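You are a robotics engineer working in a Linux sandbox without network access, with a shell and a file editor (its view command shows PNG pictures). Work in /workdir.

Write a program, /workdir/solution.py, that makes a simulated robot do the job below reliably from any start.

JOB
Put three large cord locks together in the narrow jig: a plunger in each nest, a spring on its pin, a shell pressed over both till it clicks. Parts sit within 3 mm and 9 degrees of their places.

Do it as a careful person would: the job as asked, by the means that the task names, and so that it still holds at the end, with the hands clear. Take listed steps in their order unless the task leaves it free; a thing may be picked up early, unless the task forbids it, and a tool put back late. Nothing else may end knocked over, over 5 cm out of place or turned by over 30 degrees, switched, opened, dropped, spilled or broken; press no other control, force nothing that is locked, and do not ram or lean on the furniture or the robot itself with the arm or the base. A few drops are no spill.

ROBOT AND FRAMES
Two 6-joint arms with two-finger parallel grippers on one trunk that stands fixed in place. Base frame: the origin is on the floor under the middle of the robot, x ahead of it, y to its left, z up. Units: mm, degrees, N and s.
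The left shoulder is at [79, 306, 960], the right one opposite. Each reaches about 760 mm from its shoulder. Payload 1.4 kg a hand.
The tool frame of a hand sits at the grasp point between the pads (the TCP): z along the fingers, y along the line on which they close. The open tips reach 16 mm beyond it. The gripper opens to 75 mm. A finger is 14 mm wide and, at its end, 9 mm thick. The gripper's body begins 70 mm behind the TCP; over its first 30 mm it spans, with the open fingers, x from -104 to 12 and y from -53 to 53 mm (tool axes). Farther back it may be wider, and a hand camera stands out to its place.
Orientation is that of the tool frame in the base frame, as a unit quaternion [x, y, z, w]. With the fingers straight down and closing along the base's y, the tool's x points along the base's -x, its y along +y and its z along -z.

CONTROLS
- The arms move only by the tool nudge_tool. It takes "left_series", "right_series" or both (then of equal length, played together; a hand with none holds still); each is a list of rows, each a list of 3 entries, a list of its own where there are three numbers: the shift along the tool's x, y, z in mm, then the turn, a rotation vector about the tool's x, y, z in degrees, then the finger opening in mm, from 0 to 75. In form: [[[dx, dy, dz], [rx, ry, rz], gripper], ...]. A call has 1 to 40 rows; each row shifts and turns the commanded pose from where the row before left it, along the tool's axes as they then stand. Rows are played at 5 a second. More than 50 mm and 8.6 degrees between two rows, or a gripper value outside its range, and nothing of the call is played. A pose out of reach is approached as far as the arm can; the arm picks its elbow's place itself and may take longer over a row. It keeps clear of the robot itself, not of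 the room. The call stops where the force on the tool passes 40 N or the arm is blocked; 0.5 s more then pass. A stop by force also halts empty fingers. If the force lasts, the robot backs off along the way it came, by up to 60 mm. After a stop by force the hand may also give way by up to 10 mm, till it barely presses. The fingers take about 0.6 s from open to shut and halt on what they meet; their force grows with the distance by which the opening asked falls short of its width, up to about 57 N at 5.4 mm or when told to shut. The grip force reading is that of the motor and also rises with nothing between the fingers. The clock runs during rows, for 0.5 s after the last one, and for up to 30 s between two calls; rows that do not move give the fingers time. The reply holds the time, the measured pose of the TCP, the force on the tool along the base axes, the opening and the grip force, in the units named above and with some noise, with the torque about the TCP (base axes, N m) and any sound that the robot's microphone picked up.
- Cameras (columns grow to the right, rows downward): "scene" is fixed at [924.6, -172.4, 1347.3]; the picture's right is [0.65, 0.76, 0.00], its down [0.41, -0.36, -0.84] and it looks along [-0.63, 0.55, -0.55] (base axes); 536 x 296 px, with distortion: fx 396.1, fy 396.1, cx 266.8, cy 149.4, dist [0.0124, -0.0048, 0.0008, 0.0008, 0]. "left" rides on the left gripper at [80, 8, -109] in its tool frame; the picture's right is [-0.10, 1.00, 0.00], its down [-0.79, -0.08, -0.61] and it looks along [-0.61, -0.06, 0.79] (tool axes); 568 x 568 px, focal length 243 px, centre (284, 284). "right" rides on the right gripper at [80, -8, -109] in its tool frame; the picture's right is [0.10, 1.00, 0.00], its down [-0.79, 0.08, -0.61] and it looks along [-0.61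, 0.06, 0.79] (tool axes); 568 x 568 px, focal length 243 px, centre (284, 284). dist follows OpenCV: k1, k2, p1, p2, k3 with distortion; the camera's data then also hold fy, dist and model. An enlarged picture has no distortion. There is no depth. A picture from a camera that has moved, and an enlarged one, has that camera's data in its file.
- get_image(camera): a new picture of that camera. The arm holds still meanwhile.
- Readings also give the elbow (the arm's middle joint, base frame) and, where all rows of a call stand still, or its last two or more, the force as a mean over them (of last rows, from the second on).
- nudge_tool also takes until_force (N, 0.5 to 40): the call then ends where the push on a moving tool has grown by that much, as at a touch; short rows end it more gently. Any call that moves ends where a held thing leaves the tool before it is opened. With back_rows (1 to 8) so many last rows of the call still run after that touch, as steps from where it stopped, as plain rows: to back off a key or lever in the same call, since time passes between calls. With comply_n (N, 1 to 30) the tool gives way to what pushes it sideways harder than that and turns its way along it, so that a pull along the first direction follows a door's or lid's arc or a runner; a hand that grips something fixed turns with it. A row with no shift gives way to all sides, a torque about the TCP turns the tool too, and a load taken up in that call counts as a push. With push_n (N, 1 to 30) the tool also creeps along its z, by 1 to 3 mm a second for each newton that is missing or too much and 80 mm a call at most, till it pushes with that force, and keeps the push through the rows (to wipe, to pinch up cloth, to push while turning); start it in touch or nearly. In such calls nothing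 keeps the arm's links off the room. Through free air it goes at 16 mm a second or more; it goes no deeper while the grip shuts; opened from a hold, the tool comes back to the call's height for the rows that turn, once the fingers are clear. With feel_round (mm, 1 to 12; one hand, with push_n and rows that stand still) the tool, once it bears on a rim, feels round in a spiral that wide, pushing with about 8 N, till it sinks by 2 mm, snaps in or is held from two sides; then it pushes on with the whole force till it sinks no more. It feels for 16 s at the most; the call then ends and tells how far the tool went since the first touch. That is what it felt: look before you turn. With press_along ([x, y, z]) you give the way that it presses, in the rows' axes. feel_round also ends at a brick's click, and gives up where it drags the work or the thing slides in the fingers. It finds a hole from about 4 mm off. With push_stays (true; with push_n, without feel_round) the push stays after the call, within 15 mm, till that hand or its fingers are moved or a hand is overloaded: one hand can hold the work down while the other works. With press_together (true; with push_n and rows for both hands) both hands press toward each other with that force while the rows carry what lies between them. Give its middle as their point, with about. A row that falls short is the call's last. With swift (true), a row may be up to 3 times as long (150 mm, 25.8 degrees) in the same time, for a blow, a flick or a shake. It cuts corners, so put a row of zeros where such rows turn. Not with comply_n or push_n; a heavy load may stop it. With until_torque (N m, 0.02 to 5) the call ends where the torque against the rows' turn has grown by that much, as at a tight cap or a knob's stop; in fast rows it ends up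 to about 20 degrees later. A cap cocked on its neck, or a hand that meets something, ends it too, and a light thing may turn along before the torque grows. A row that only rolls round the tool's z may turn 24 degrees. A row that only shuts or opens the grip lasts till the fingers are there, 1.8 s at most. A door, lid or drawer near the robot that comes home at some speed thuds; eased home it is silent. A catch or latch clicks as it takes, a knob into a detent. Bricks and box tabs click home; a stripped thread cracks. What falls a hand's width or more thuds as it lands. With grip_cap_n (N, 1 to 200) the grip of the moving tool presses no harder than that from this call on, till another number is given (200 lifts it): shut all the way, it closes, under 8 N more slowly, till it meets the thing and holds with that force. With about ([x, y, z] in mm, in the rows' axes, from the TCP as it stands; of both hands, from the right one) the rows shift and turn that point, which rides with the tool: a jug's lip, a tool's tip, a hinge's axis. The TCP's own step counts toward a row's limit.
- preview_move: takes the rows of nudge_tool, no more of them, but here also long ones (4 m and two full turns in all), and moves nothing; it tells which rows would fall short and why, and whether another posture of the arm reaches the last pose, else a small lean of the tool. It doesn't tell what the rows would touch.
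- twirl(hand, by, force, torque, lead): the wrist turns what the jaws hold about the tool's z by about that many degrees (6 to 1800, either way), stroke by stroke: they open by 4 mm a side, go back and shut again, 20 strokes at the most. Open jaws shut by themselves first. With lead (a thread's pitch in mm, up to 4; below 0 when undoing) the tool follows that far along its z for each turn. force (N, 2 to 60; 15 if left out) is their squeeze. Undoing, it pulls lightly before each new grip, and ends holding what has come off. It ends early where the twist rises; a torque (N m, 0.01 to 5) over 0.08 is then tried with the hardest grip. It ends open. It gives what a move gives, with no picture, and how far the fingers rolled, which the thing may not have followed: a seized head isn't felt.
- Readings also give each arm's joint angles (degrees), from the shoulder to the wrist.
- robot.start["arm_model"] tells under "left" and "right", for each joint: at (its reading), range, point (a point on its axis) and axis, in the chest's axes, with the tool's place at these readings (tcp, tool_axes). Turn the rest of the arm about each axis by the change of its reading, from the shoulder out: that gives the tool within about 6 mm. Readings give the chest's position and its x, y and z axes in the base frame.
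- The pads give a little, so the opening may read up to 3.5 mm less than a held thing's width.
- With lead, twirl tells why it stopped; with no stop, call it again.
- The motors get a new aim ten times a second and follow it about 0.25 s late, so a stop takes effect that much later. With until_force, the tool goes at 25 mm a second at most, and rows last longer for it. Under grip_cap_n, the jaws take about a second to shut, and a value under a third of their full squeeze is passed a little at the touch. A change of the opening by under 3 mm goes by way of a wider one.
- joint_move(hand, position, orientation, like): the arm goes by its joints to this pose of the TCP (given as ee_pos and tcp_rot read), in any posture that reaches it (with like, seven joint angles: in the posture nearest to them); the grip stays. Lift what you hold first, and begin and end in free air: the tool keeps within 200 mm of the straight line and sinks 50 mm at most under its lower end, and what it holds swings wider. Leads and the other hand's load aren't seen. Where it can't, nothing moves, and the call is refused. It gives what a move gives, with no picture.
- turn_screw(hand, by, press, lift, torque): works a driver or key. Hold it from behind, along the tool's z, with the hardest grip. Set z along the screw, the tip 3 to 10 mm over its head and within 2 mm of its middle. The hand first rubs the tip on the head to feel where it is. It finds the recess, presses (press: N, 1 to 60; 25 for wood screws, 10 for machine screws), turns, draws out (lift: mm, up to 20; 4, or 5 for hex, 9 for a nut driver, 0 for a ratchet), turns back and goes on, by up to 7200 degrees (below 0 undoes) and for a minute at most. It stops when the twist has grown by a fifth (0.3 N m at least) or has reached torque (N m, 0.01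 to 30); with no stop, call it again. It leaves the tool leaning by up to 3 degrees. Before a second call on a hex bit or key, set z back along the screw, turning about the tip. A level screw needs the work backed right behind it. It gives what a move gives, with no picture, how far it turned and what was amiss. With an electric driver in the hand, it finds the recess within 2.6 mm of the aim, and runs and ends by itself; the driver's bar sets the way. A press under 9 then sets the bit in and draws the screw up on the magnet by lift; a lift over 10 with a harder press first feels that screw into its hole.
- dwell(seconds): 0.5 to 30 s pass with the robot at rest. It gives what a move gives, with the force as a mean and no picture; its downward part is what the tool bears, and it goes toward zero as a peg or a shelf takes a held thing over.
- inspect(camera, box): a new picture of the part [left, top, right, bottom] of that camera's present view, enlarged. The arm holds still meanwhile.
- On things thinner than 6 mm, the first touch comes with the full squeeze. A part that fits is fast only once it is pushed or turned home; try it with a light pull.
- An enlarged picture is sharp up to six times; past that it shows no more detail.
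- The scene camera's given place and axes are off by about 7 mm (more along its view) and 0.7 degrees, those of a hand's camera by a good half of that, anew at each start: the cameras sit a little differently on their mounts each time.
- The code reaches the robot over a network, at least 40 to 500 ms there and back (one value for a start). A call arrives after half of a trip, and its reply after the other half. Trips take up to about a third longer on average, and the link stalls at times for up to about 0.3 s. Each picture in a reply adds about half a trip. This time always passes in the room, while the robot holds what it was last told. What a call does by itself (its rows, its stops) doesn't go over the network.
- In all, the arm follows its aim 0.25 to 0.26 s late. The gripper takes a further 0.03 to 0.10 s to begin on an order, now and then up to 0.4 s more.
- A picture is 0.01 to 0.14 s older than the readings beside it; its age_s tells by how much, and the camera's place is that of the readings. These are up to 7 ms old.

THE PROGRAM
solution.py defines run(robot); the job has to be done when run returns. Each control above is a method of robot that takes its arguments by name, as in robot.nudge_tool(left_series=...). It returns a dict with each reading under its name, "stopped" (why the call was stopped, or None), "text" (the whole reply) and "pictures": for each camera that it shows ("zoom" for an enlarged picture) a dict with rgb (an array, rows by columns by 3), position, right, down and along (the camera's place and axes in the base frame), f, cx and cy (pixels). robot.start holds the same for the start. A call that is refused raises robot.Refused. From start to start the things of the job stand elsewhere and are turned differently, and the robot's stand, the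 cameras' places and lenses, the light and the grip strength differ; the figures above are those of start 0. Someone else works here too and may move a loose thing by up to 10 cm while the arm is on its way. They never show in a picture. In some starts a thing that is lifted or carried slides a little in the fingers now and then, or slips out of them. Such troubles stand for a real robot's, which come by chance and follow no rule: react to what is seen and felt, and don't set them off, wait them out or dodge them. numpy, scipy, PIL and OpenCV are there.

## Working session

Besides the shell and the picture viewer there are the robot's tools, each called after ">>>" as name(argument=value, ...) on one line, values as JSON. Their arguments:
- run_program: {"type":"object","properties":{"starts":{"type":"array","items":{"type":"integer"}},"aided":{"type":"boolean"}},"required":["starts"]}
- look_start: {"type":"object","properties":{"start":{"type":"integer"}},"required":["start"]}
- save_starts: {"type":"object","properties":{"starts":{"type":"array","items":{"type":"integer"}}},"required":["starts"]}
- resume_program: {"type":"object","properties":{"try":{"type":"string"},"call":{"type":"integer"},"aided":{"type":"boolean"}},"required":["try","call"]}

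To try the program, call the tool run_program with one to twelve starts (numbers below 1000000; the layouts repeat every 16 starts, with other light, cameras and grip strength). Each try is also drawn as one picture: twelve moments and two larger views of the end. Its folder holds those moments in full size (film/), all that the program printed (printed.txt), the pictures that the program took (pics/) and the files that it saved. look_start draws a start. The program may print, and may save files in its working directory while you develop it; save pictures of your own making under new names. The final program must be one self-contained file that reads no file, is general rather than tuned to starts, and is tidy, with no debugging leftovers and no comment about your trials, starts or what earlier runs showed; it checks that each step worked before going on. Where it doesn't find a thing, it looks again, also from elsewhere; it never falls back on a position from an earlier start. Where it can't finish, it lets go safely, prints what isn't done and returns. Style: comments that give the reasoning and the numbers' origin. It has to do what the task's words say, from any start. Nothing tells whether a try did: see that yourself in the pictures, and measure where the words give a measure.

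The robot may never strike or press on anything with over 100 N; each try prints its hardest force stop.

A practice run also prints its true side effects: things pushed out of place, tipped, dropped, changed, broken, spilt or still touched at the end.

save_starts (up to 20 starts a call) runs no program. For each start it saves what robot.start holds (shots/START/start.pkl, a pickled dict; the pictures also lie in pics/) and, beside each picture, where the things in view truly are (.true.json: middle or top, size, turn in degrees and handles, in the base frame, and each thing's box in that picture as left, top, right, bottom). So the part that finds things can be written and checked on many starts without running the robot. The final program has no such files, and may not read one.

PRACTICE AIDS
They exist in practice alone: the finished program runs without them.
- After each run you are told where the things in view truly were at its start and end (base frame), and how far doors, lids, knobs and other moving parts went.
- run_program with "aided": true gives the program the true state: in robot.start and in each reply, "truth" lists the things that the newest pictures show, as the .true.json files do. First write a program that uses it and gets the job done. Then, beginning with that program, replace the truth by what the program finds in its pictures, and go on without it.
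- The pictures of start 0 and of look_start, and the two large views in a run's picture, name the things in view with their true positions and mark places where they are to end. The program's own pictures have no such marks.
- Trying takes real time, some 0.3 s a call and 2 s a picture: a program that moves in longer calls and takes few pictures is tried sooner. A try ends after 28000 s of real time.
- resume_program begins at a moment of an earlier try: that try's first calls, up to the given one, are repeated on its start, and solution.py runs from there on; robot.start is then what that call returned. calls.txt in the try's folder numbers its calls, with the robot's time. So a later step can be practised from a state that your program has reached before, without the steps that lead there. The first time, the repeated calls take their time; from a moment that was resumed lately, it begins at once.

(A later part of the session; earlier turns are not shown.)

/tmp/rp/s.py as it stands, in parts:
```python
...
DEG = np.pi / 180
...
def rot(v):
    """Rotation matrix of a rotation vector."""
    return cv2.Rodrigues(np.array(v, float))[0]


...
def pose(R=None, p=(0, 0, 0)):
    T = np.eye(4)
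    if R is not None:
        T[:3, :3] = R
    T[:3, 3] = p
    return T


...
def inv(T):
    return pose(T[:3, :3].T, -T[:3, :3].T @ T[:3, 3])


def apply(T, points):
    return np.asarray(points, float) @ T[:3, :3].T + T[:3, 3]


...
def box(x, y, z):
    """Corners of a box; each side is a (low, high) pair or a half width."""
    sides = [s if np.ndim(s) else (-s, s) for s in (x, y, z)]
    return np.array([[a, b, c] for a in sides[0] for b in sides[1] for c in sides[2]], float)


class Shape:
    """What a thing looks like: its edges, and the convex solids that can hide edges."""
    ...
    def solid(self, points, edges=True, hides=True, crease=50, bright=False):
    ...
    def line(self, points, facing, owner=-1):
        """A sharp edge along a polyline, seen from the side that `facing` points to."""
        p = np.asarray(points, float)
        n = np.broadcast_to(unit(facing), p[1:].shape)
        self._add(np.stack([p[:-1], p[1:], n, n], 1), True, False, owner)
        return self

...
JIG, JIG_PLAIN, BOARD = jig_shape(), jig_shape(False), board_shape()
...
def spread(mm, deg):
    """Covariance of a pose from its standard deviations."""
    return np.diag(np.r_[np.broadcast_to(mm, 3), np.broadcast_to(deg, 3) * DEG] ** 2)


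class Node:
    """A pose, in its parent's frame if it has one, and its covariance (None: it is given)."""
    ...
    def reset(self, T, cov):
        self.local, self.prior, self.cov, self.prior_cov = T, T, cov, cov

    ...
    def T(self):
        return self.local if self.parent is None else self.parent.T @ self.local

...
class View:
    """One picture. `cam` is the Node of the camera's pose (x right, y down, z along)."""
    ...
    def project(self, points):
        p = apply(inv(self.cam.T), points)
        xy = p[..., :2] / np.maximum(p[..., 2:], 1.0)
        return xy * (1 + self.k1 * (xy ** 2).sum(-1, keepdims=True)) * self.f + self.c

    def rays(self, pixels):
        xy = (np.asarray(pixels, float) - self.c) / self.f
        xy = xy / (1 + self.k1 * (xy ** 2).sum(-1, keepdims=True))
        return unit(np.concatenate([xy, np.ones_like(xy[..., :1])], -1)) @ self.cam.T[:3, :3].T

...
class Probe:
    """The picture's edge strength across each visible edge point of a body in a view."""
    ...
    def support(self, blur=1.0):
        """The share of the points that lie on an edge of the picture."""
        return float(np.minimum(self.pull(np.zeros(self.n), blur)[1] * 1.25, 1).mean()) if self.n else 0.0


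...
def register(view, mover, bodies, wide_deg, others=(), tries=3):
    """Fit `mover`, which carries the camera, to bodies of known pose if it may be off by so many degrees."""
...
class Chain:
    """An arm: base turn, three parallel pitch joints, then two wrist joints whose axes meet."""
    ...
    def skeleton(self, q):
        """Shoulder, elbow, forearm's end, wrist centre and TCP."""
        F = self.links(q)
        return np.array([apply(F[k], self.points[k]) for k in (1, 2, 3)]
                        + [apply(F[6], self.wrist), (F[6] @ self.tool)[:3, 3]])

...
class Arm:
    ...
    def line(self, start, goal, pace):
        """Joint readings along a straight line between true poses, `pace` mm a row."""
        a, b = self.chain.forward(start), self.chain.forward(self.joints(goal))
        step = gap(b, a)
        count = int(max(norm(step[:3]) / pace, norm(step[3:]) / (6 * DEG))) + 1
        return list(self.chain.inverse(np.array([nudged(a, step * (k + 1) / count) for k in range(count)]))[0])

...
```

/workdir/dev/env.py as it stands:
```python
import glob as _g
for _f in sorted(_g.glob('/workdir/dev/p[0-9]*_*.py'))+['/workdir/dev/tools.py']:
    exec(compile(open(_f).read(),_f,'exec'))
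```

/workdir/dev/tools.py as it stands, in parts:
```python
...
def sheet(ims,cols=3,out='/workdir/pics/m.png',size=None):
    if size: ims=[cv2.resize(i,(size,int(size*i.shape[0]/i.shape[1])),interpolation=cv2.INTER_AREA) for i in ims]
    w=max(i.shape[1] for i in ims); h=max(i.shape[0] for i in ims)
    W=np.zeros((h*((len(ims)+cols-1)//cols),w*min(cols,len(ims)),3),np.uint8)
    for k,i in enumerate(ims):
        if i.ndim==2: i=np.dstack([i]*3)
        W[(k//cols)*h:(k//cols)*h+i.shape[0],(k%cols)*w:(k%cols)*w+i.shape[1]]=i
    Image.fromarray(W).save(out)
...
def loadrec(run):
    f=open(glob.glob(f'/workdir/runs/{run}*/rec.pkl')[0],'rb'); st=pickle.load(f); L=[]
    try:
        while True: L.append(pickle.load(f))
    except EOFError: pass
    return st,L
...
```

View /workdir/pics/m.png

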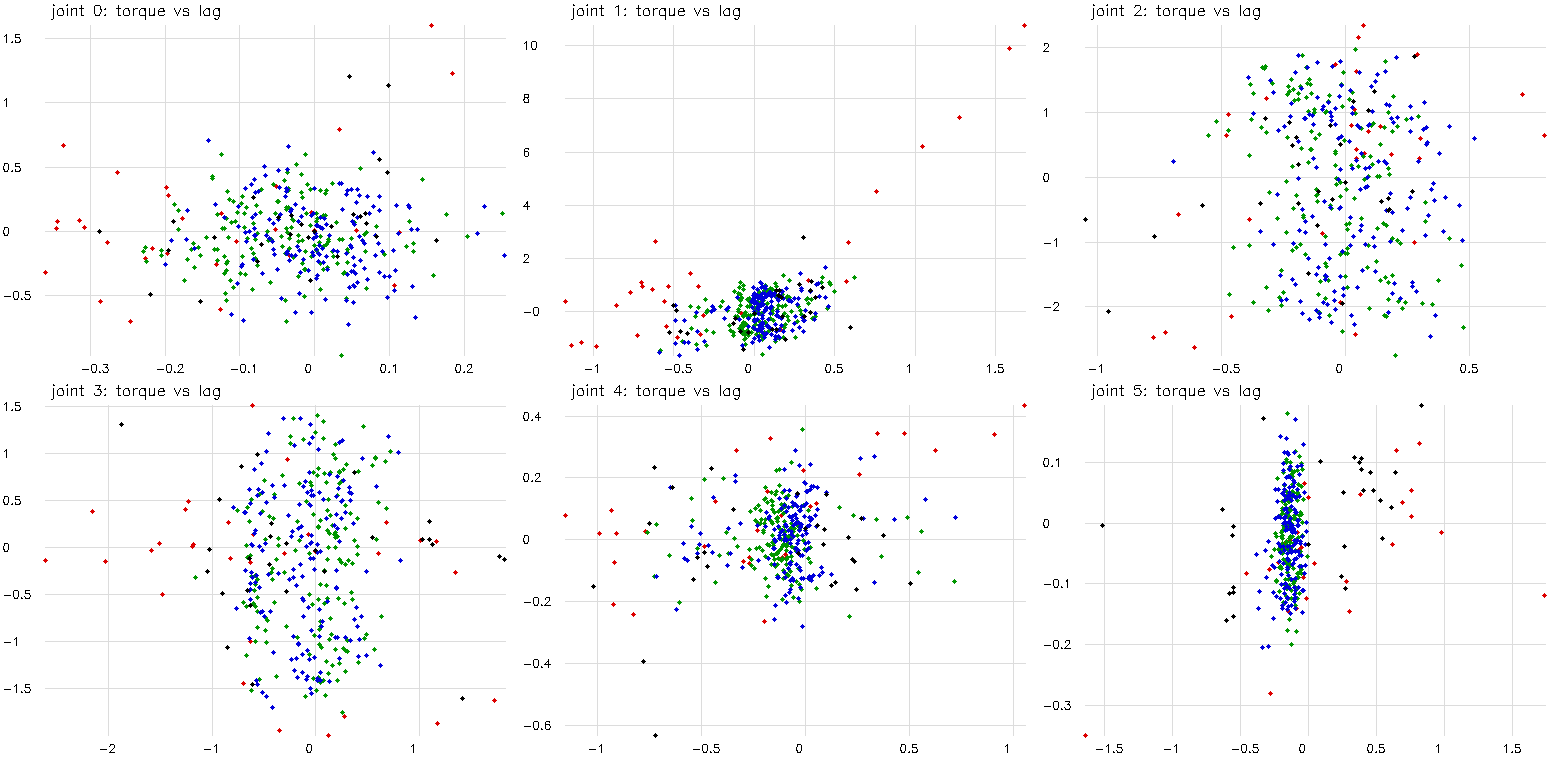

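```bash
cd /workdir/dev; tail -n 50 t11.py t12.py t13.py t14.py; python - <<'E'
import pickle,numpy as np
for k in range(16):
    s=pickle.load(open(f'/workdir/shots/{k}/start.pkl','rb')); print(k,s['left_ee_pos'],s['right_ee_pos'],s['left_joint angles'],s['right_joint angles'])
print(s['arm_model']['left'])
print({k:v for k,v in s['pictures']['scene'].items() if k!='rgb'})
E
```

```text
==> t11.py <==
from env import *
for run in ('006',):
    start,log=loadlog(run); ch={h:Chain(start,h) for h in('left','right')}
    cmd={h:read_pose(start,h) for h in ch}; D=[]
    for n,name,tag,kw,r,last in log:
        if name!='nudge_tool': continue
        h='left' if 'left_series' in kw else 'right'
        for s,t,w in kw[h+'_series']: cmd[h]=cmd[h]@pose(rot(np.array(t)*DEG),s)
        T=read_pose(r,h); qc=ch[h].inverse(cmd[h])[0]; q=ch[h].inverse(T)[0]
        J=ch[h].jacobian(q); tau=J.T@np.r_[np.array(r[h+'_ft_force'])/1000,r[h+'_ft_torque']]
        D.append(np.r_[(qc-q),tau])
    D=np.array(D)
    for k in range(6):
        a=np.polyfit(D[:,k],D[:,6+k],1); print(k,'K Nm/rad',a[0].round(1),'off deg',(-a[1]/a[0]/DEG).round(2),'corr',np.corrcoef(D[:,k],D[:,6+k])[0,1].round(2),'tau range',D[:,6+k].min().round(2),D[:,6+k].max().round(2),'dq',(D[:,k].min()/DEG).round(2),(D[:,k].max()/DEG).round(2))
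print(log[-4][4]['text'])

==> t12.py <==
from env import *
st,log=loadlog('005'); out=pickle.load(open('c5.pkl','rb'))
from scipy.optimize import minimize
data={}
for h in out:
    ch=Chain(st,h); D=[]; s=0; last=None
    for tag,read,true,r,cov in out[h]:
        C=inv(read_pose(st,h))@View(st['pictures'][h]).read
        Tr=read@inv(C); Tt=true@inv(C); q=ch.inverse(Tr)[0]
        if last is not None: s+=norm(Tr[:3,3]-last)
        last=Tr[:3,3]
        A=np.eye(6); A[:3,3:]=-skew(Tt[:3,3]-true[:3,3])
        D.append((tag,q,Tr,s,gap(Tt,Tr),A@cov@A.T,ch.jacobian(q)))
    data[h]=[d for d in D if abs(d[4][0])<10]
def kern(D,p):
    n=len(D); F=[]
    for tag,q,T,s,e,R,J in D:
        Jr=J.copy(); Jr[:3]=0
        fr=np.zeros((6,6)); fr[:3,:3]=np.eye(3)*10; fr[:3,3:]=-skew(T[:3,3]-[500,0,750])*.7*DEG; fr[3:,3:]=np.eye(3)*.7*DEG
        to=np.zeros((6,6)); to[:3,:3]=T[:3,:3]*p['tp']; to[3:,3:]=T[:3,:3]*p['tr']*DEG
        F.append(np.c_[Jr*p['jr']*DEG,J*p['jb']*DEG,fr,to])
    F=np.concatenate(F); K=F@F.T
    Q=np.array([d[1] for d in D]); S=np.array([d[3] for d in D]); Js=np.concatenate([d[6] for d in D])
    ks=np.exp(-.5*(((Q[:,None]-Q[None])*[1,1,1,p['ww'],p['ww'],p['ww']])**2).sum(2)/(p['L']*DEG)**2)
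    kr=np.exp(-abs(S[:,None]-S[None])/p['Ls'])
    K+=np.kron(ks,np.diag([p['sp']**2]*3+[(p['sr']*DEG)**2]*3))+np.kron(kr,np.diag([p['bp']**2]*3+[(p['br']*DEG)**2]*3))
    K+=np.kron(kr,np.ones((6,6)))*(Js@Js.T)*(p['bj']*DEG)**2
    for i,d in enumerate(D): K[6*i:6*i+6,6*i:6*i+6]+=d[5]*p['m']+np.diag([.1**2]*3+[(.02*DEG)**2]*3)
    return K
p0=dict(tp=3,tr=.5,jr=2.5,jb=.4,ww=.5,L=35,Ls=40,sp=2.5,sr=.4,bp=.7,br=.1,bj=.1,m=1)
def nll(x):
    p=dict(zip(p0,np.exp(x))); t=0
    for D in data.values():
        K=kern(D,p); e=np.concatenate([d[4] for d in D]); t+=.5*e@np.linalg.solve(K,e)+.5*np.linalg.slogdet(K)[1]
    return t+.5*((x-np.log(list(p0.values())))**2).sum()
r=minimize(nll,np.log(list(p0.values())),method='L-BFGS-B',options=dict(maxiter=25)); p=dict(zip(p0,np.exp(r.x).round(2))); print({k:float(v) for k,v in p.items()})
for h,D in data.items():
    K=kern(D,p); e=np.concatenate([d[4] for d in D])
    for i in range(1,len(D)):
        if D[i][0]!='kin': continue
        a=slice(0,6*i); b=slice(6*i,6*i+6); W=np.linalg.solve(K[a,a],K[a,b]); m=W.T@e[a]; sd=np.sqrt(np.diag(K[b,b]-K[b,a]@W)); u=[1,1,1]+[1/DEG]*3
        print(h[0],(D[i][1]/DEG).round(),'e',(e[b]*u).round(1),'innov',((e[b]-m)*u).round(1),'sd',(sd*u).round(1))

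==> t13.py <==
exec(open('/workdir/solution.py').read())
import pickle
class F:
    start=pickle.load(open('/workdir/shots/0/start.pkl','rb'))
for h in('left','right'):
    a=Arm(F,h); v0=View(F.start['pictures'][h],a.camera.node); f0=Node(np.eye(4),finger_shape(75),parent=a.tool)
    a.camera.node.reset(a.given_mount,spread(4,.5)); p=fit([(v0,f0)],blurs=(6,4,2,1),step=3,seek=10); print(showgap(a.camera.node.local,a.given_mount),p[0].support())
Rh=down(-112,-32); cam=np.array([462,466,770])+290*np.array([np.cos(-112*DEG)*.92,np.sin(-112*DEG)*.92,.39])
view=pose(Rh,cam-Rh@a.given_mount[:3,3]); print('helper',a.chain.inverse(view)[0]/DEG,a.chain.inverse(view)[1],view[:3,3])
L=Arm(F,'left')
for T in(pose(rot(Z*117*DEG),[480,336,760.4])@pose(down(0,-25),[0,0,5.5]),pose(down(180,-25),[530,466,790])): print(L.chain.inverse(T)[0]/DEG)
for az in(-105,-115,-125):
  for d in(330,380,420):
    for tilt in(-35,-48):
      Rh=down(az,tilt); cam=np.array([462,466,770])+d*np.array([np.cos(az*DEG)*.94,np.sin(az*DEG)*.94,.34])
      view=pose(Rh,cam-Rh@a.given_mount[:3,3]); print(az,d,tilt,(a.chain.inverse(view)[0]/DEG).round(),view[:3,3].round())

==> t14.py <==
from env import *
st,L=loadrec('008_start32'); ch=Chain(st,'left'); A=read_pose(st,'left'); q0=None
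for i,(nm,k,r) in enumerate(L):
    if nm!='nudge_tool': continue
    for a,b,c in k['left_series']: A=A@pose(rot(np.array(b)*DEG),a)
    q=np.array(r['left_joint angles'])[JOINTS]; qa=ch.inverse(A)[0]/DEG
    if q0 is None: q0=q; qa0=qa; p0=np.array(r['left_ee_pos']); A0=A[:3,3]
    if 44<i<140: print(i,(qa-qa0).round(2),(q-q0).round(1),(A[:3,3]-A0).round(1),(r['left_ee_pos']-p0).round(1),r['left_ft_force'])
0 [326.8, 399.2, 962.9] [272.6, 6.1, 963.5] [-17.4, 11.5, 0.0, 95.8, 72.3, 90.4, -17.9] [49.9, 28.6, 0.0, 72.4, 78.6, 89.6, 49.4]
1 [301.1, 148.9, 986.5] [315.3, -115.4, 963.0] [28.2, 10.7, 0.0, 91.3, 77.5, 90.3, 27.6] [31.9, 17.0, 0.0, 88.7, 73.7, 90.3, 31.3]
2 [285.4, 173.2, 1020.8] [309.8, -125.0, 962.9] [25.0, 5.9, 0.0, 89.1, 84.6, 89.5, 24.5] [30.7, 15.1, 0.0, 91.3, 73.2, 89.7, 30.1]
3 [272.6, 32.8, 962.7] [317.3, -235.4, 1011.4] [46.3, 21.5, 0.0, 82.8, 75.3, 90.2, 45.7] [11.9, 7.9, 0.0, 89.0, 82.8, 89.5, 11.4]
4 [303.7, 144.3, 1022.1] [303.5, -139.5, 1012.0] [28.7, 12.5, 0.0, 81.0, 86.1, 90.4, 28.3] [29.0, 12.7, 0.0, 83.2, 83.7, 89.6, 28.5]
5 [312.2, 124.1, 962.7] [351.5, -180.8, 962.8] [31.0, 15.6, 0.0, 90.7, 73.3, 90.4, 30.4] [19.5, 18.1, 0.0, 87.3, 74.1, 89.6, 18.9]
6 [275.5, 435.4, 1011.5] [281.1, -180.2, 1013.3] [-27.4, 5.2, 0.0, 92.1, 83.1, 90.4, -26.8] [24.2, 4.3, 0.0, 92.6, 82.9, 89.6, 23.7]
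7 [324.8, 86.0, 962.7] [348.1, -186.3, 962.8] [34.9, 22.7, 0.0, 81.1, 75.8, 90.4, 34.4] [18.8, 17.2, 0.0, 88.6, 73.9, 89.6, 18.3]
8 [310.7, 122.8, 963.1] [321.1, -94.1, 962.9] [30.9, 15.4, 0.0, 90.9, 73.2, 89.6, 30.3] [33.9, 20.8, 0.0, 83.7, 75.0, 89.7, 33.5]
9 [314.5, 242.1, 1018.2] [283.8, -420.5, 959.8] [11.2, 7.1, 0.0, 88.2, 84.2, 90.3, 10.7] [-24.1, 5.5, 0.0, 103.6, 71.6, 90.4, -23.5]
10 [269.0, 47.3, 963.2] [337.0, -206.5, 962.4] [44.8, 18.4, 0.0, 86.9, 74.1, 89.5, 44.2] [16.1, 13.4, 0.0, 93.5, 72.7, 89.7, 15.6]
11 [338.3, 396.2, 962.6] [271.7, 37.7, 963.2] [-16.4, 13.6, 0.0, 93.2, 72.6, 90.4, -16.5] [52.9, 35.0, 0.0, 62.5, 82.1, 90.1, 52.5]
12 [347.4, 187.4, 962.7] [309.9, -123.8, 1000.5] [18.6, 16.9, 0.0, 89.1, 73.7, 89.5, 18.0] [30.8, 15.5, 0.0, 82.2, 81.9, 89.5, 30.2]
13 [252.5, 306.4, 962.2] [314.3, -347.4, 960.4] [-1.2, -7.9, 0.0, 115.9, 71.7, 90.4, -1.7] [-8.8, 7.1, 0.0, 101.6, 71.8, 90.4, -8.2]
14 [287.4, 345.0, 1011.0] [272.5, 3.0, 983.6] [-9.2, 0.6, 0.0, 96.9, 82.2, 90.3, -9.8] [49.6, 28.4, 0.0, 68.3, 83.0, 89.5, 49.0]
15 [302.5, 140.1, 1011.0] [251.7, -471.6, 961.6] [29.0, 12.5, 0.0, 83.6, 83.6, 89.5, 28.5] [-36.0, 4.5, 0.0, 104.2, 71.4, 90.3, -35.5]
{'at': [28.98, 12.5, 0.0, 83.61, 83.57, 89.48, 28.48], 'range': [[-148.0, 173.0], [-88.0, 118.0], [0.0, 0.0], [2.0, 175.0], [-88.0, 88.0], [2.0, 178.0], [-118.0, 118.0]], 'point': [[60.0, 300.0, -40.9], [77.5, 290.3, 0.0], [77.5, 290.3, 0.0], [127.5, 262.6, 257.7], [346.2, 141.5, 291.3], [381.1, 122.2, 217.6], [346.6, 140.9, 182.0]], 'axis': [[0.0, 0.0, -1.0], [0.4845, 0.8748, 0.0], [0.0, 0.0, 0.0], [0.4845, 0.8748, 0.0], [0.4845, 0.8748, 0.0], [0.8748, -0.4844, 0.0056], [-0.0005, 0.0107, 0.9999]], 'slides': [False, False, False, False, False, False, False], 'tcp': [302.6, 139.9, 51.0], 'tool_axes': [[-1.0,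 0.0087, -0.0006], [0.0087, 0.9999, -0.0107], [0.0005, -0.0107, -0.9999]]}
{'position': array([ 635. , -724.1, 1510.9]), 'right': array([0.9765, 0.2156, 0.    ]), 'down': array([ 0.1502, -0.6802, -0.7175]), 'along': array([-0.1547,  0.7006, -0.6965]), 'f': 396.1, 'cx': 266.8, 'cy': 149.4, 'fy': 396.1, 'dist': array([ 0.0124, -0.0048,  0.0008,  0.0008,  0.    ]), 'model': 'radial', 'age_s': 0.054}
```

View /workdir/pics/all_scene.png

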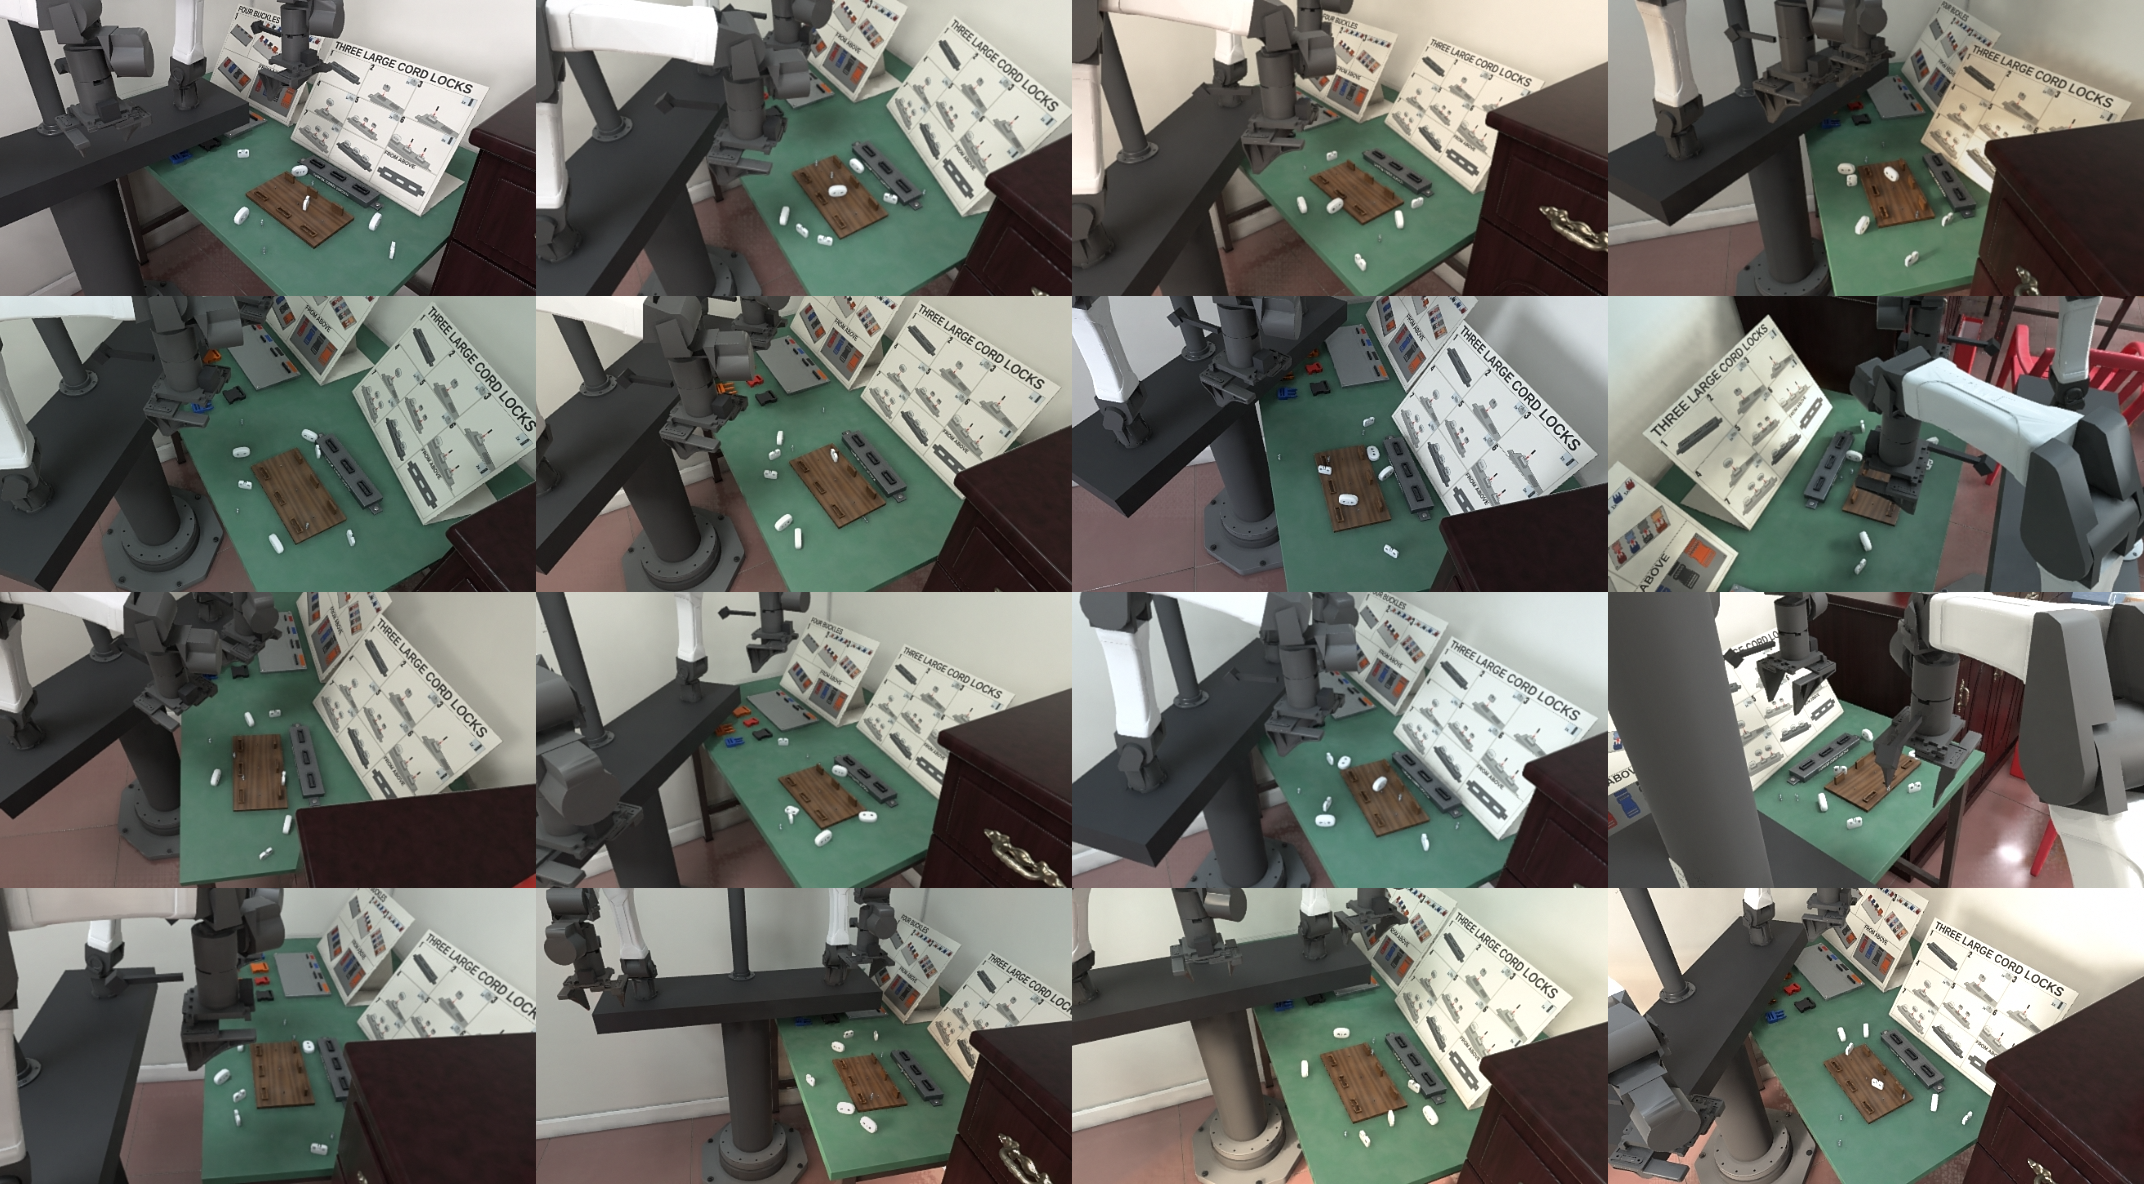

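```bash
cd /workdir/dev; cat >> tools.py <<'E'
JT=[(462,466,0),(586,145,-45),(551,180,-45),(551,39,-45),(621,39,-45),(657,74,-45),(586,3,-45),(566,-62,-90),(551,110,-45),(621,180,-45),(586,3,-45),(462,416,0),(616,88,-90),(462,416,0),(462,416,0),(586,3,-45)]
def jig_true(k): x,y,a=JT[k%16]; return pose(rot(Z*a*DEG),[x,y,740])
def shot(k): return pickle.load(open(f'/workdir/shots/{k}/start.pkl','rb'))
def truth(k):
    out={}
    for c in('scene','left','right'):
        for t in json.load(open(f'/workdir/shots/{k}/pics/000_{c}.true.json'))['things']: out[(t['name'],tuple(t.get('centre',t.get('top',()))))]=t
    return list(out.values())
def wire(im,view,T,shape,up=1,col=(255,0,255)):
    for a,b,_,_ in shape.edges:
        p=apply(T,a+(b-a)*np.linspace(0,1,30)[:,None]); p=p[apply(inv(view.cam.T),p)[:,2]>20]
        if len(p)>1: cv2.polylines(im,[(((view.project(p)+.5)*up-.5).clip(-1e4,1e4)*8).astype(np.int32)],False,col,1,cv2.LINE_AA,3)
E
cat > t21.py <<'E'
from env import *
ims=[]
for k in (0,3,7,11,13,14):
    st=shot(k); v=View(st['pictures']['scene']); v.cam.reset(v.read,spread(7,.7)); J=jig_true(k); tr=truth(k)
    b=[t for t in tr if 'board' in t['name']][0]; board=Node(pose(rot(Z*b['yaw']*DEG),[*b['centre'][:2],740]),BOARD); jig=Node(J,JIG_PLAIN)
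    register(v,v.cam,[jig,board],1.5)
    im=cv2.resize((255*(v.rgb/255)**.6).astype(np.uint8),None,fx=2,fy=2,interpolation=cv2.INTER_CUBIC)
    for l in [t for t in tr if t['name']=='leaflet']:
        print(k,l['size'],l['yaw'],apply(inv(J),l['centre']).round())
        wire(im,v,pose(rot(Z*l['yaw']*DEG),[*l['centre'][:2],740]),Shape().solid(np.r_[box(210,(-96.5,96.5),(0,0)),box(210,(38,38),(265,265))],crease=5),2)
    wire(im,v,J,Shape().solid(box((278,700),(-104,400),(0,306))),2,(0,255,255)); wire(im,v,J,Shape().solid(box((-700,280),(-320,400),(-30,0))),2,(255,255,0))
    wire(im,v,np.eye(4),Shape().solid(box((-110,110),360,(880,920))),2,(255,0,0))
    ims.append(im)
sheet(ims,2)
E
python t21.py
```

```text
0 [420.0, 193.0, 265.0] -2.0 [ -7. 142. 133.]
3 [420.0, 193.0, 265.0] -26.0 [-20. 156. 133.]
7 [420.0, 193.0, 265.0] -93.0 [ -6. 185. 133.]
11 [420.0, 193.0, 265.0] 11.0 [-16. 175. 133.]
11 [420.0, 193.0, 265.0] 0.0 [-487.  193.  133.]
13 [420.0, 193.0, 265.0] -6.0 [-11. 230. 133.]
13 [420.0, 193.0, 265.0] 0.0 [-487.  193.  133.]
14 [420.0, 193.0, 265.0] -5.0 [-39. 155. 133.]
14 [420.0, 193.0, 265.0] 0.0 [-487.  193.  133.]
```

View /workdir/pics/m.png

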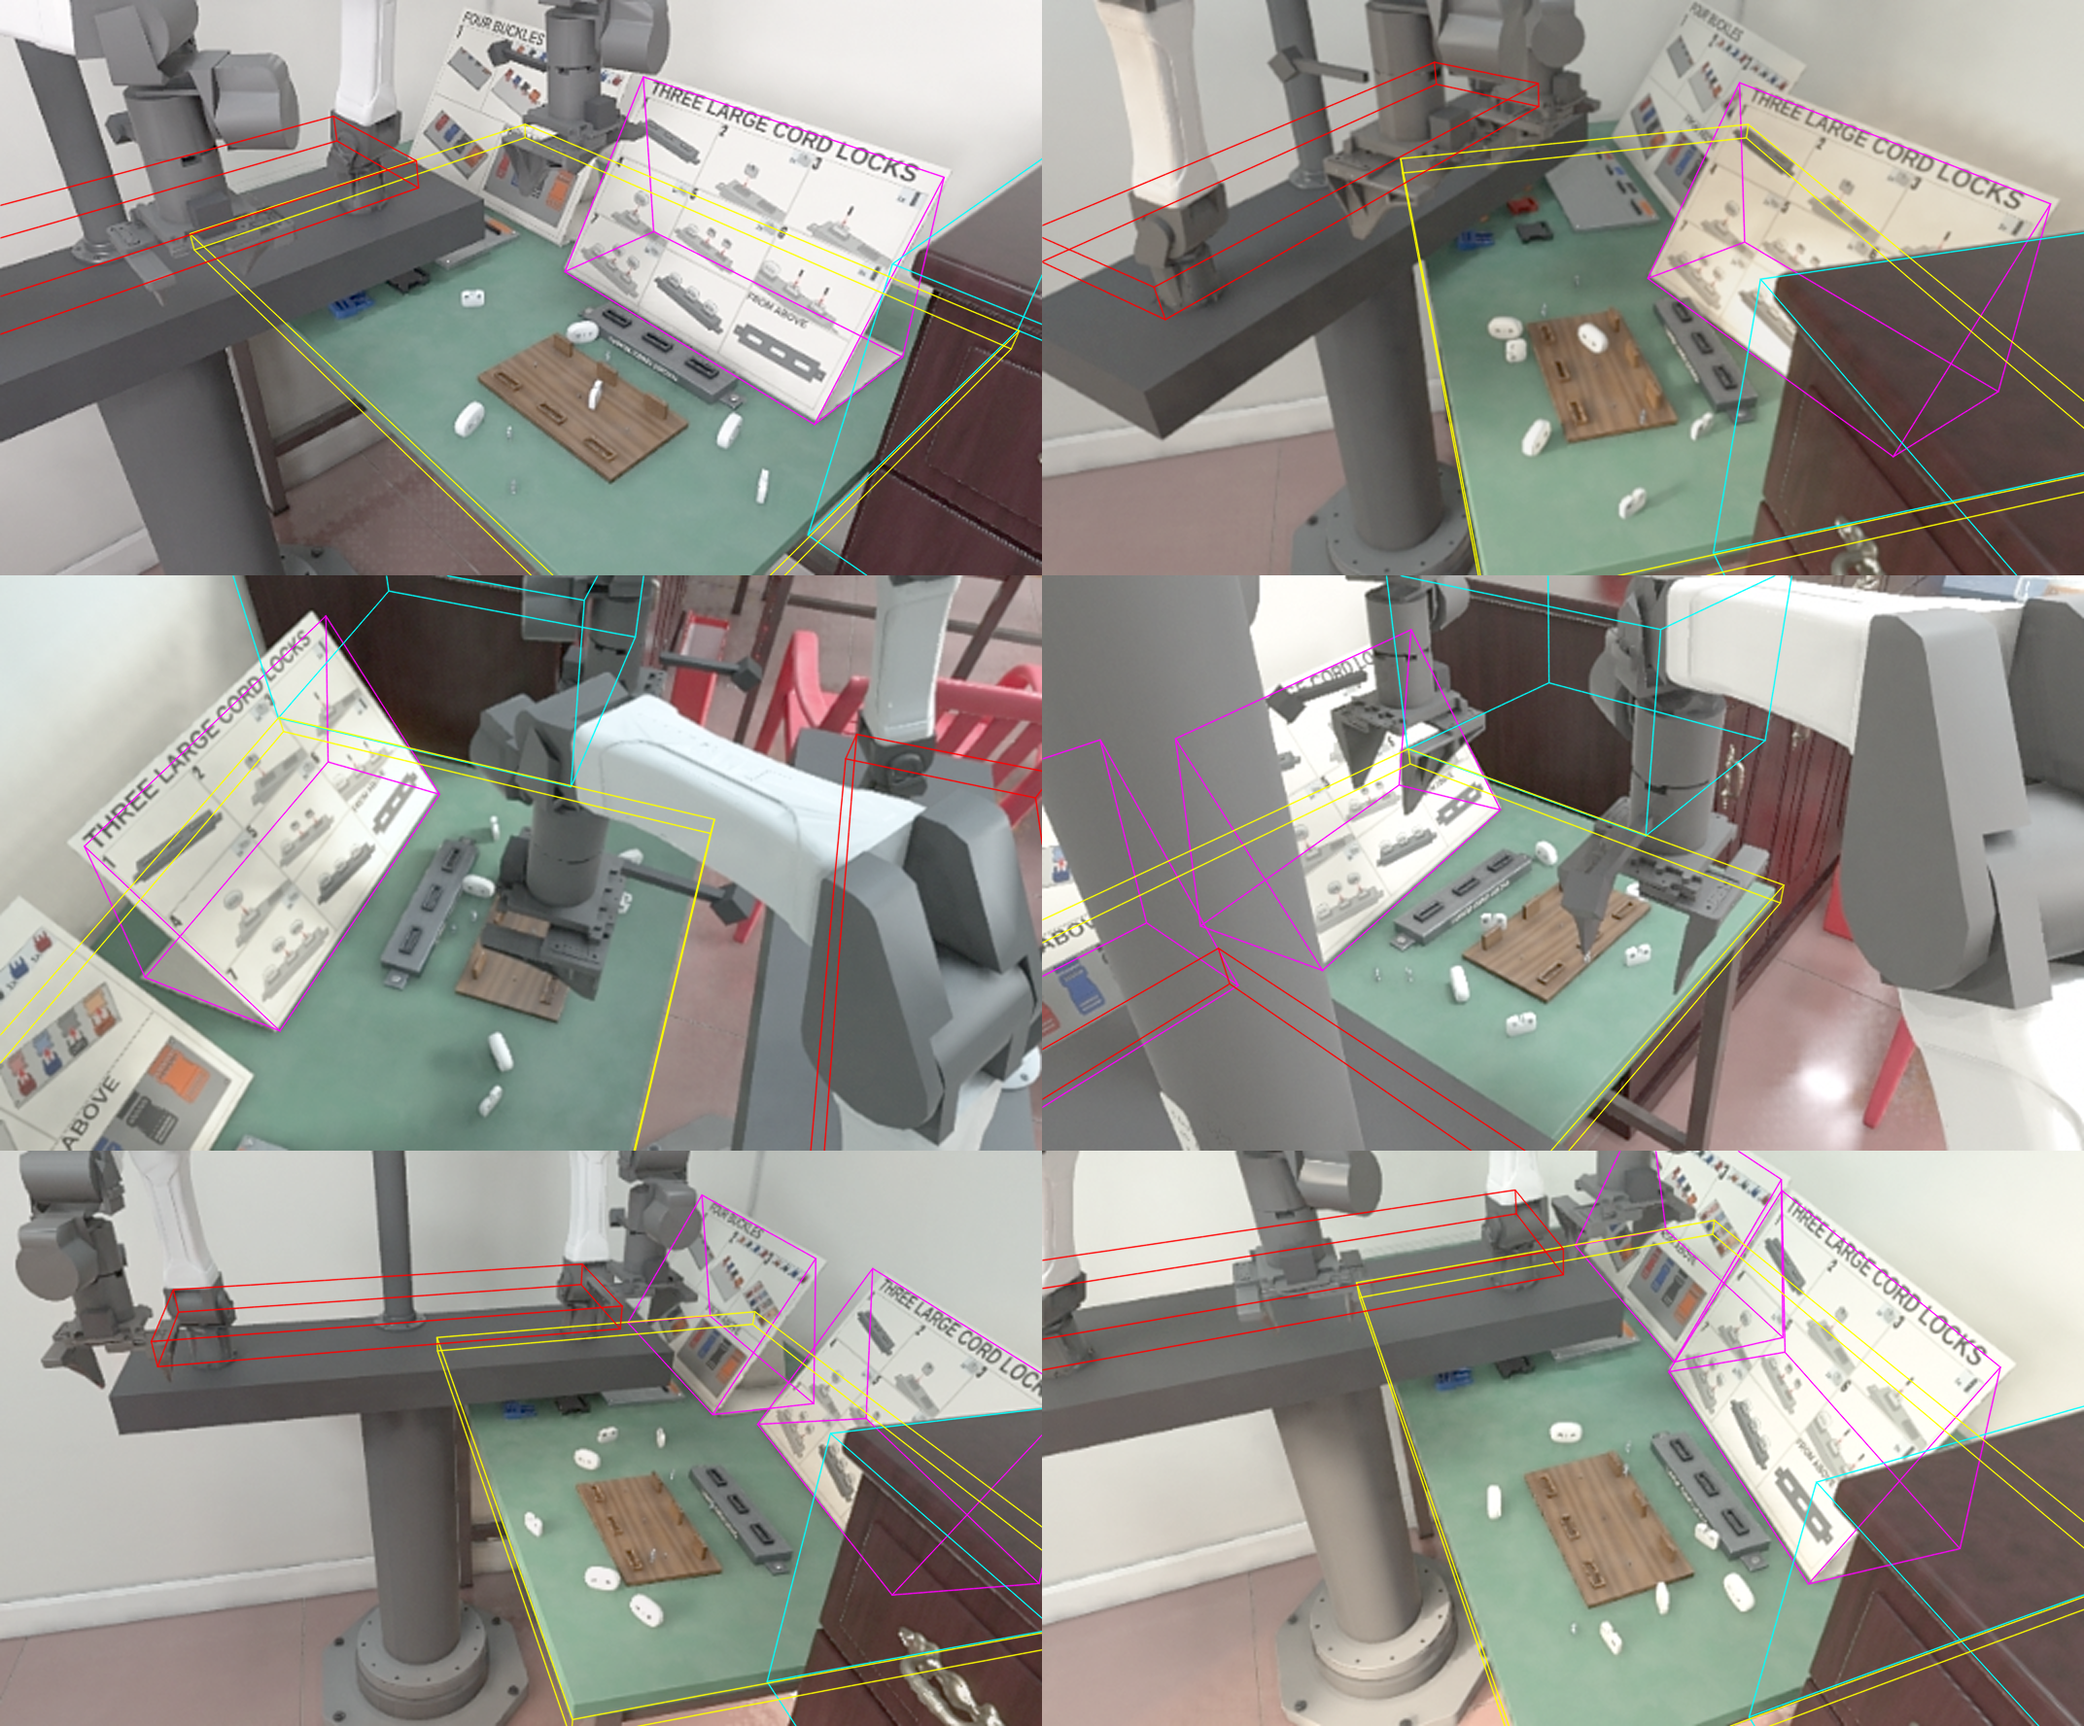

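```bash
cd /workdir/dev; cat > t22.py <<'E'
from env import *
V={};Lf={}
for k in (0,3,7,11,13,14,4,6,10,2):
    st=shot(k); v=View(st['pictures']['scene']); v.cam.reset(v.read,spread(7,.7)); J=jig_true(k); tr=truth(k)
    b=[t for t in tr if 'board' in t['name']][0]; board=Node(pose(rot(Z*b['yaw']*DEG),[*b['centre'][:2],740]),BOARD); jig=Node(J,JIG_PLAIN)
    register(v,v.cam,[jig,board],1.5); V[k]=v
    l=[t for t in tr if t['name']=='leaflet'][0]; Lf[k]=pose(rot(Z*l['yaw']*DEG),[*l['centre'][:2],740])
def tri(obs):
    A=np.zeros((3,3)); b=np.zeros(3)
    for k,uv in obs:
        d=V[k].rays(uv); P=np.eye(3)-np.outer(d,d); A+=P; b+=P@V[k].cam.T[:3,3]
    return np.linalg.solve(A,b)
print(tri([(0,(248.6,105.7)),(13,(345,105.3)),(14,(298,78.3))]),tri([(0,(248.6,124)),(13,(345,120.7)),(14,(298,95))]),tri([(13,(57.7,130.4)),(3,(57.2,201.6))]))
for zt in(260,263,265):
  for yt in range(40,80,4):
    s=Shape().line([[-210,-96.5,0],[-210,yt,zt],[210,yt,zt],[210,-96.5,0]],[0,-1,.5])
    print(zt,yt,round(np.mean([Probe(V[k],Node(Lf[k],s),[],4).support() for k in V]),2),end=' | ')
  print()
E
python t22.py
```

```text
Traceback (most recent call last):
  File "/workdir/dev/t22.py", line 7, in <module>
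    l=[t for t in tr if t['name']=='leaflet'][0]; Lf[k]=pose(rot(Z*l['yaw']*DEG),[*l['centre'][:2],740])
      ~~~~~~~~~~~~~~~~~~~~~~~~~~~~~~~~~~~~~~~^^^
IndexError: list index out of range
```

```bash
cd /workdir/dev; sed -i "s/    l=\[t for t in tr if t\['name'\]=='leaflet'\]\[0\]; Lf\[k\]=/    for l in [t for t in tr if t['name']=='leaflet'][:1]: Lf[k]=/; s/for k in V\])/for k in Lf])/" t22.py; python t22.py
```

```text
[165.44 430.51 848.55] [149.21 442.56 781.85] [ 159.4  -418.73  847.84]
260 40 0.69 | 260 44 0.74 | 260 48 0.77 | 260 52 0.79 | 260 56 0.77 | 260 60 0.77 | 260 64 0.74 | 260 68 0.67 | 260 72 0.58 | 260 76 0.51 | 
263 40 0.71 | 263 44 0.73 | 263 48 0.76 | 263 52 0.78 | 263 56 0.8 | 263 60 0.78 | 263 64 0.71 | 263 68 0.6 | 263 72 0.53 | 263 76 0.48 | 
265 40 0.71 | 265 44 0.73 | 265 48 0.76 | 265 52 0.79 | 265 56 0.79 | 265 60 0.75 | 265 64 0.65 | 265 68 0.56 | 265 72 0.5 | 265 76 0.47 | 
```

```bash
cd /workdir/dev
cat > t23.py <<'E'
from env import *
st,L=loadrec('010')
d={k+1:list(r['pictures'].values())[0] for k,(n,kw,r) in enumerate(L) if r.get('pictures')}
ims=[]
for k,s,c in ((12,8,(284,290)),(21,8.5,(290,290)),(24,8.5,(290,290)),(34,7,(284,300)),(13,4,(284,290)),(35,3.5,(284,290)),(44,2.3,(246,160))):
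    v=View(d[k]); n=int(2.0*s)//2*2+1; K=np.ones((n,1),np.uint8)
    tone=np.sqrt(v.rgb.astype(np.float32)*255+800).mean(2); tone=cv2.GaussianBlur(tone,(0,0),.5)
    T=cv2.morphologyEx(tone,cv2.MORPH_CLOSE,K)-cv2.morphologyEx(tone,cv2.MORPH_OPEN,K)
    T=255*T*T/(T*T+15**2); h=int(15*s)
    cr=lambda a:cv2.resize(a[c[1]-h:c[1]+h,c[0]-h:c[0]+h],(280,280),interpolation=cv2.INTER_CUBIC)
    ims.append(np.vstack([cr((255*(v.rgb/255)**.6).astype(np.uint8)),np.dstack([cr(T).clip(0,255).astype(np.uint8)]*3)]))
sheet(ims,7)
ch=Chain(st,'left')
for q in([-50,-15,105,70,90,0],[-50,-25,120,65,90,0],[-50,-10,95,80,90,0]): print(ch.skeleton(np.array(q)*DEG).round())
E
python t23.py
```

```text
[[  73.  315.  960.]
 [  29.  263. 1215.]
 [ 187.  451. 1275.]
 [ 203.  470. 1205.]
 [ 213.  482. 1034.]]
[[  73.  315.  960.]
 [   1.  230. 1199.]
 [ 162.  421. 1238.]
 [ 178.  440. 1168.]
 [ 188.  452.  997.]]
[[  73.  315.  960.]
 [  43.  280. 1220.]
 [ 197.  463. 1301.]
 [ 209.  478. 1229.]
 [ 210.  478. 1057.]]
```

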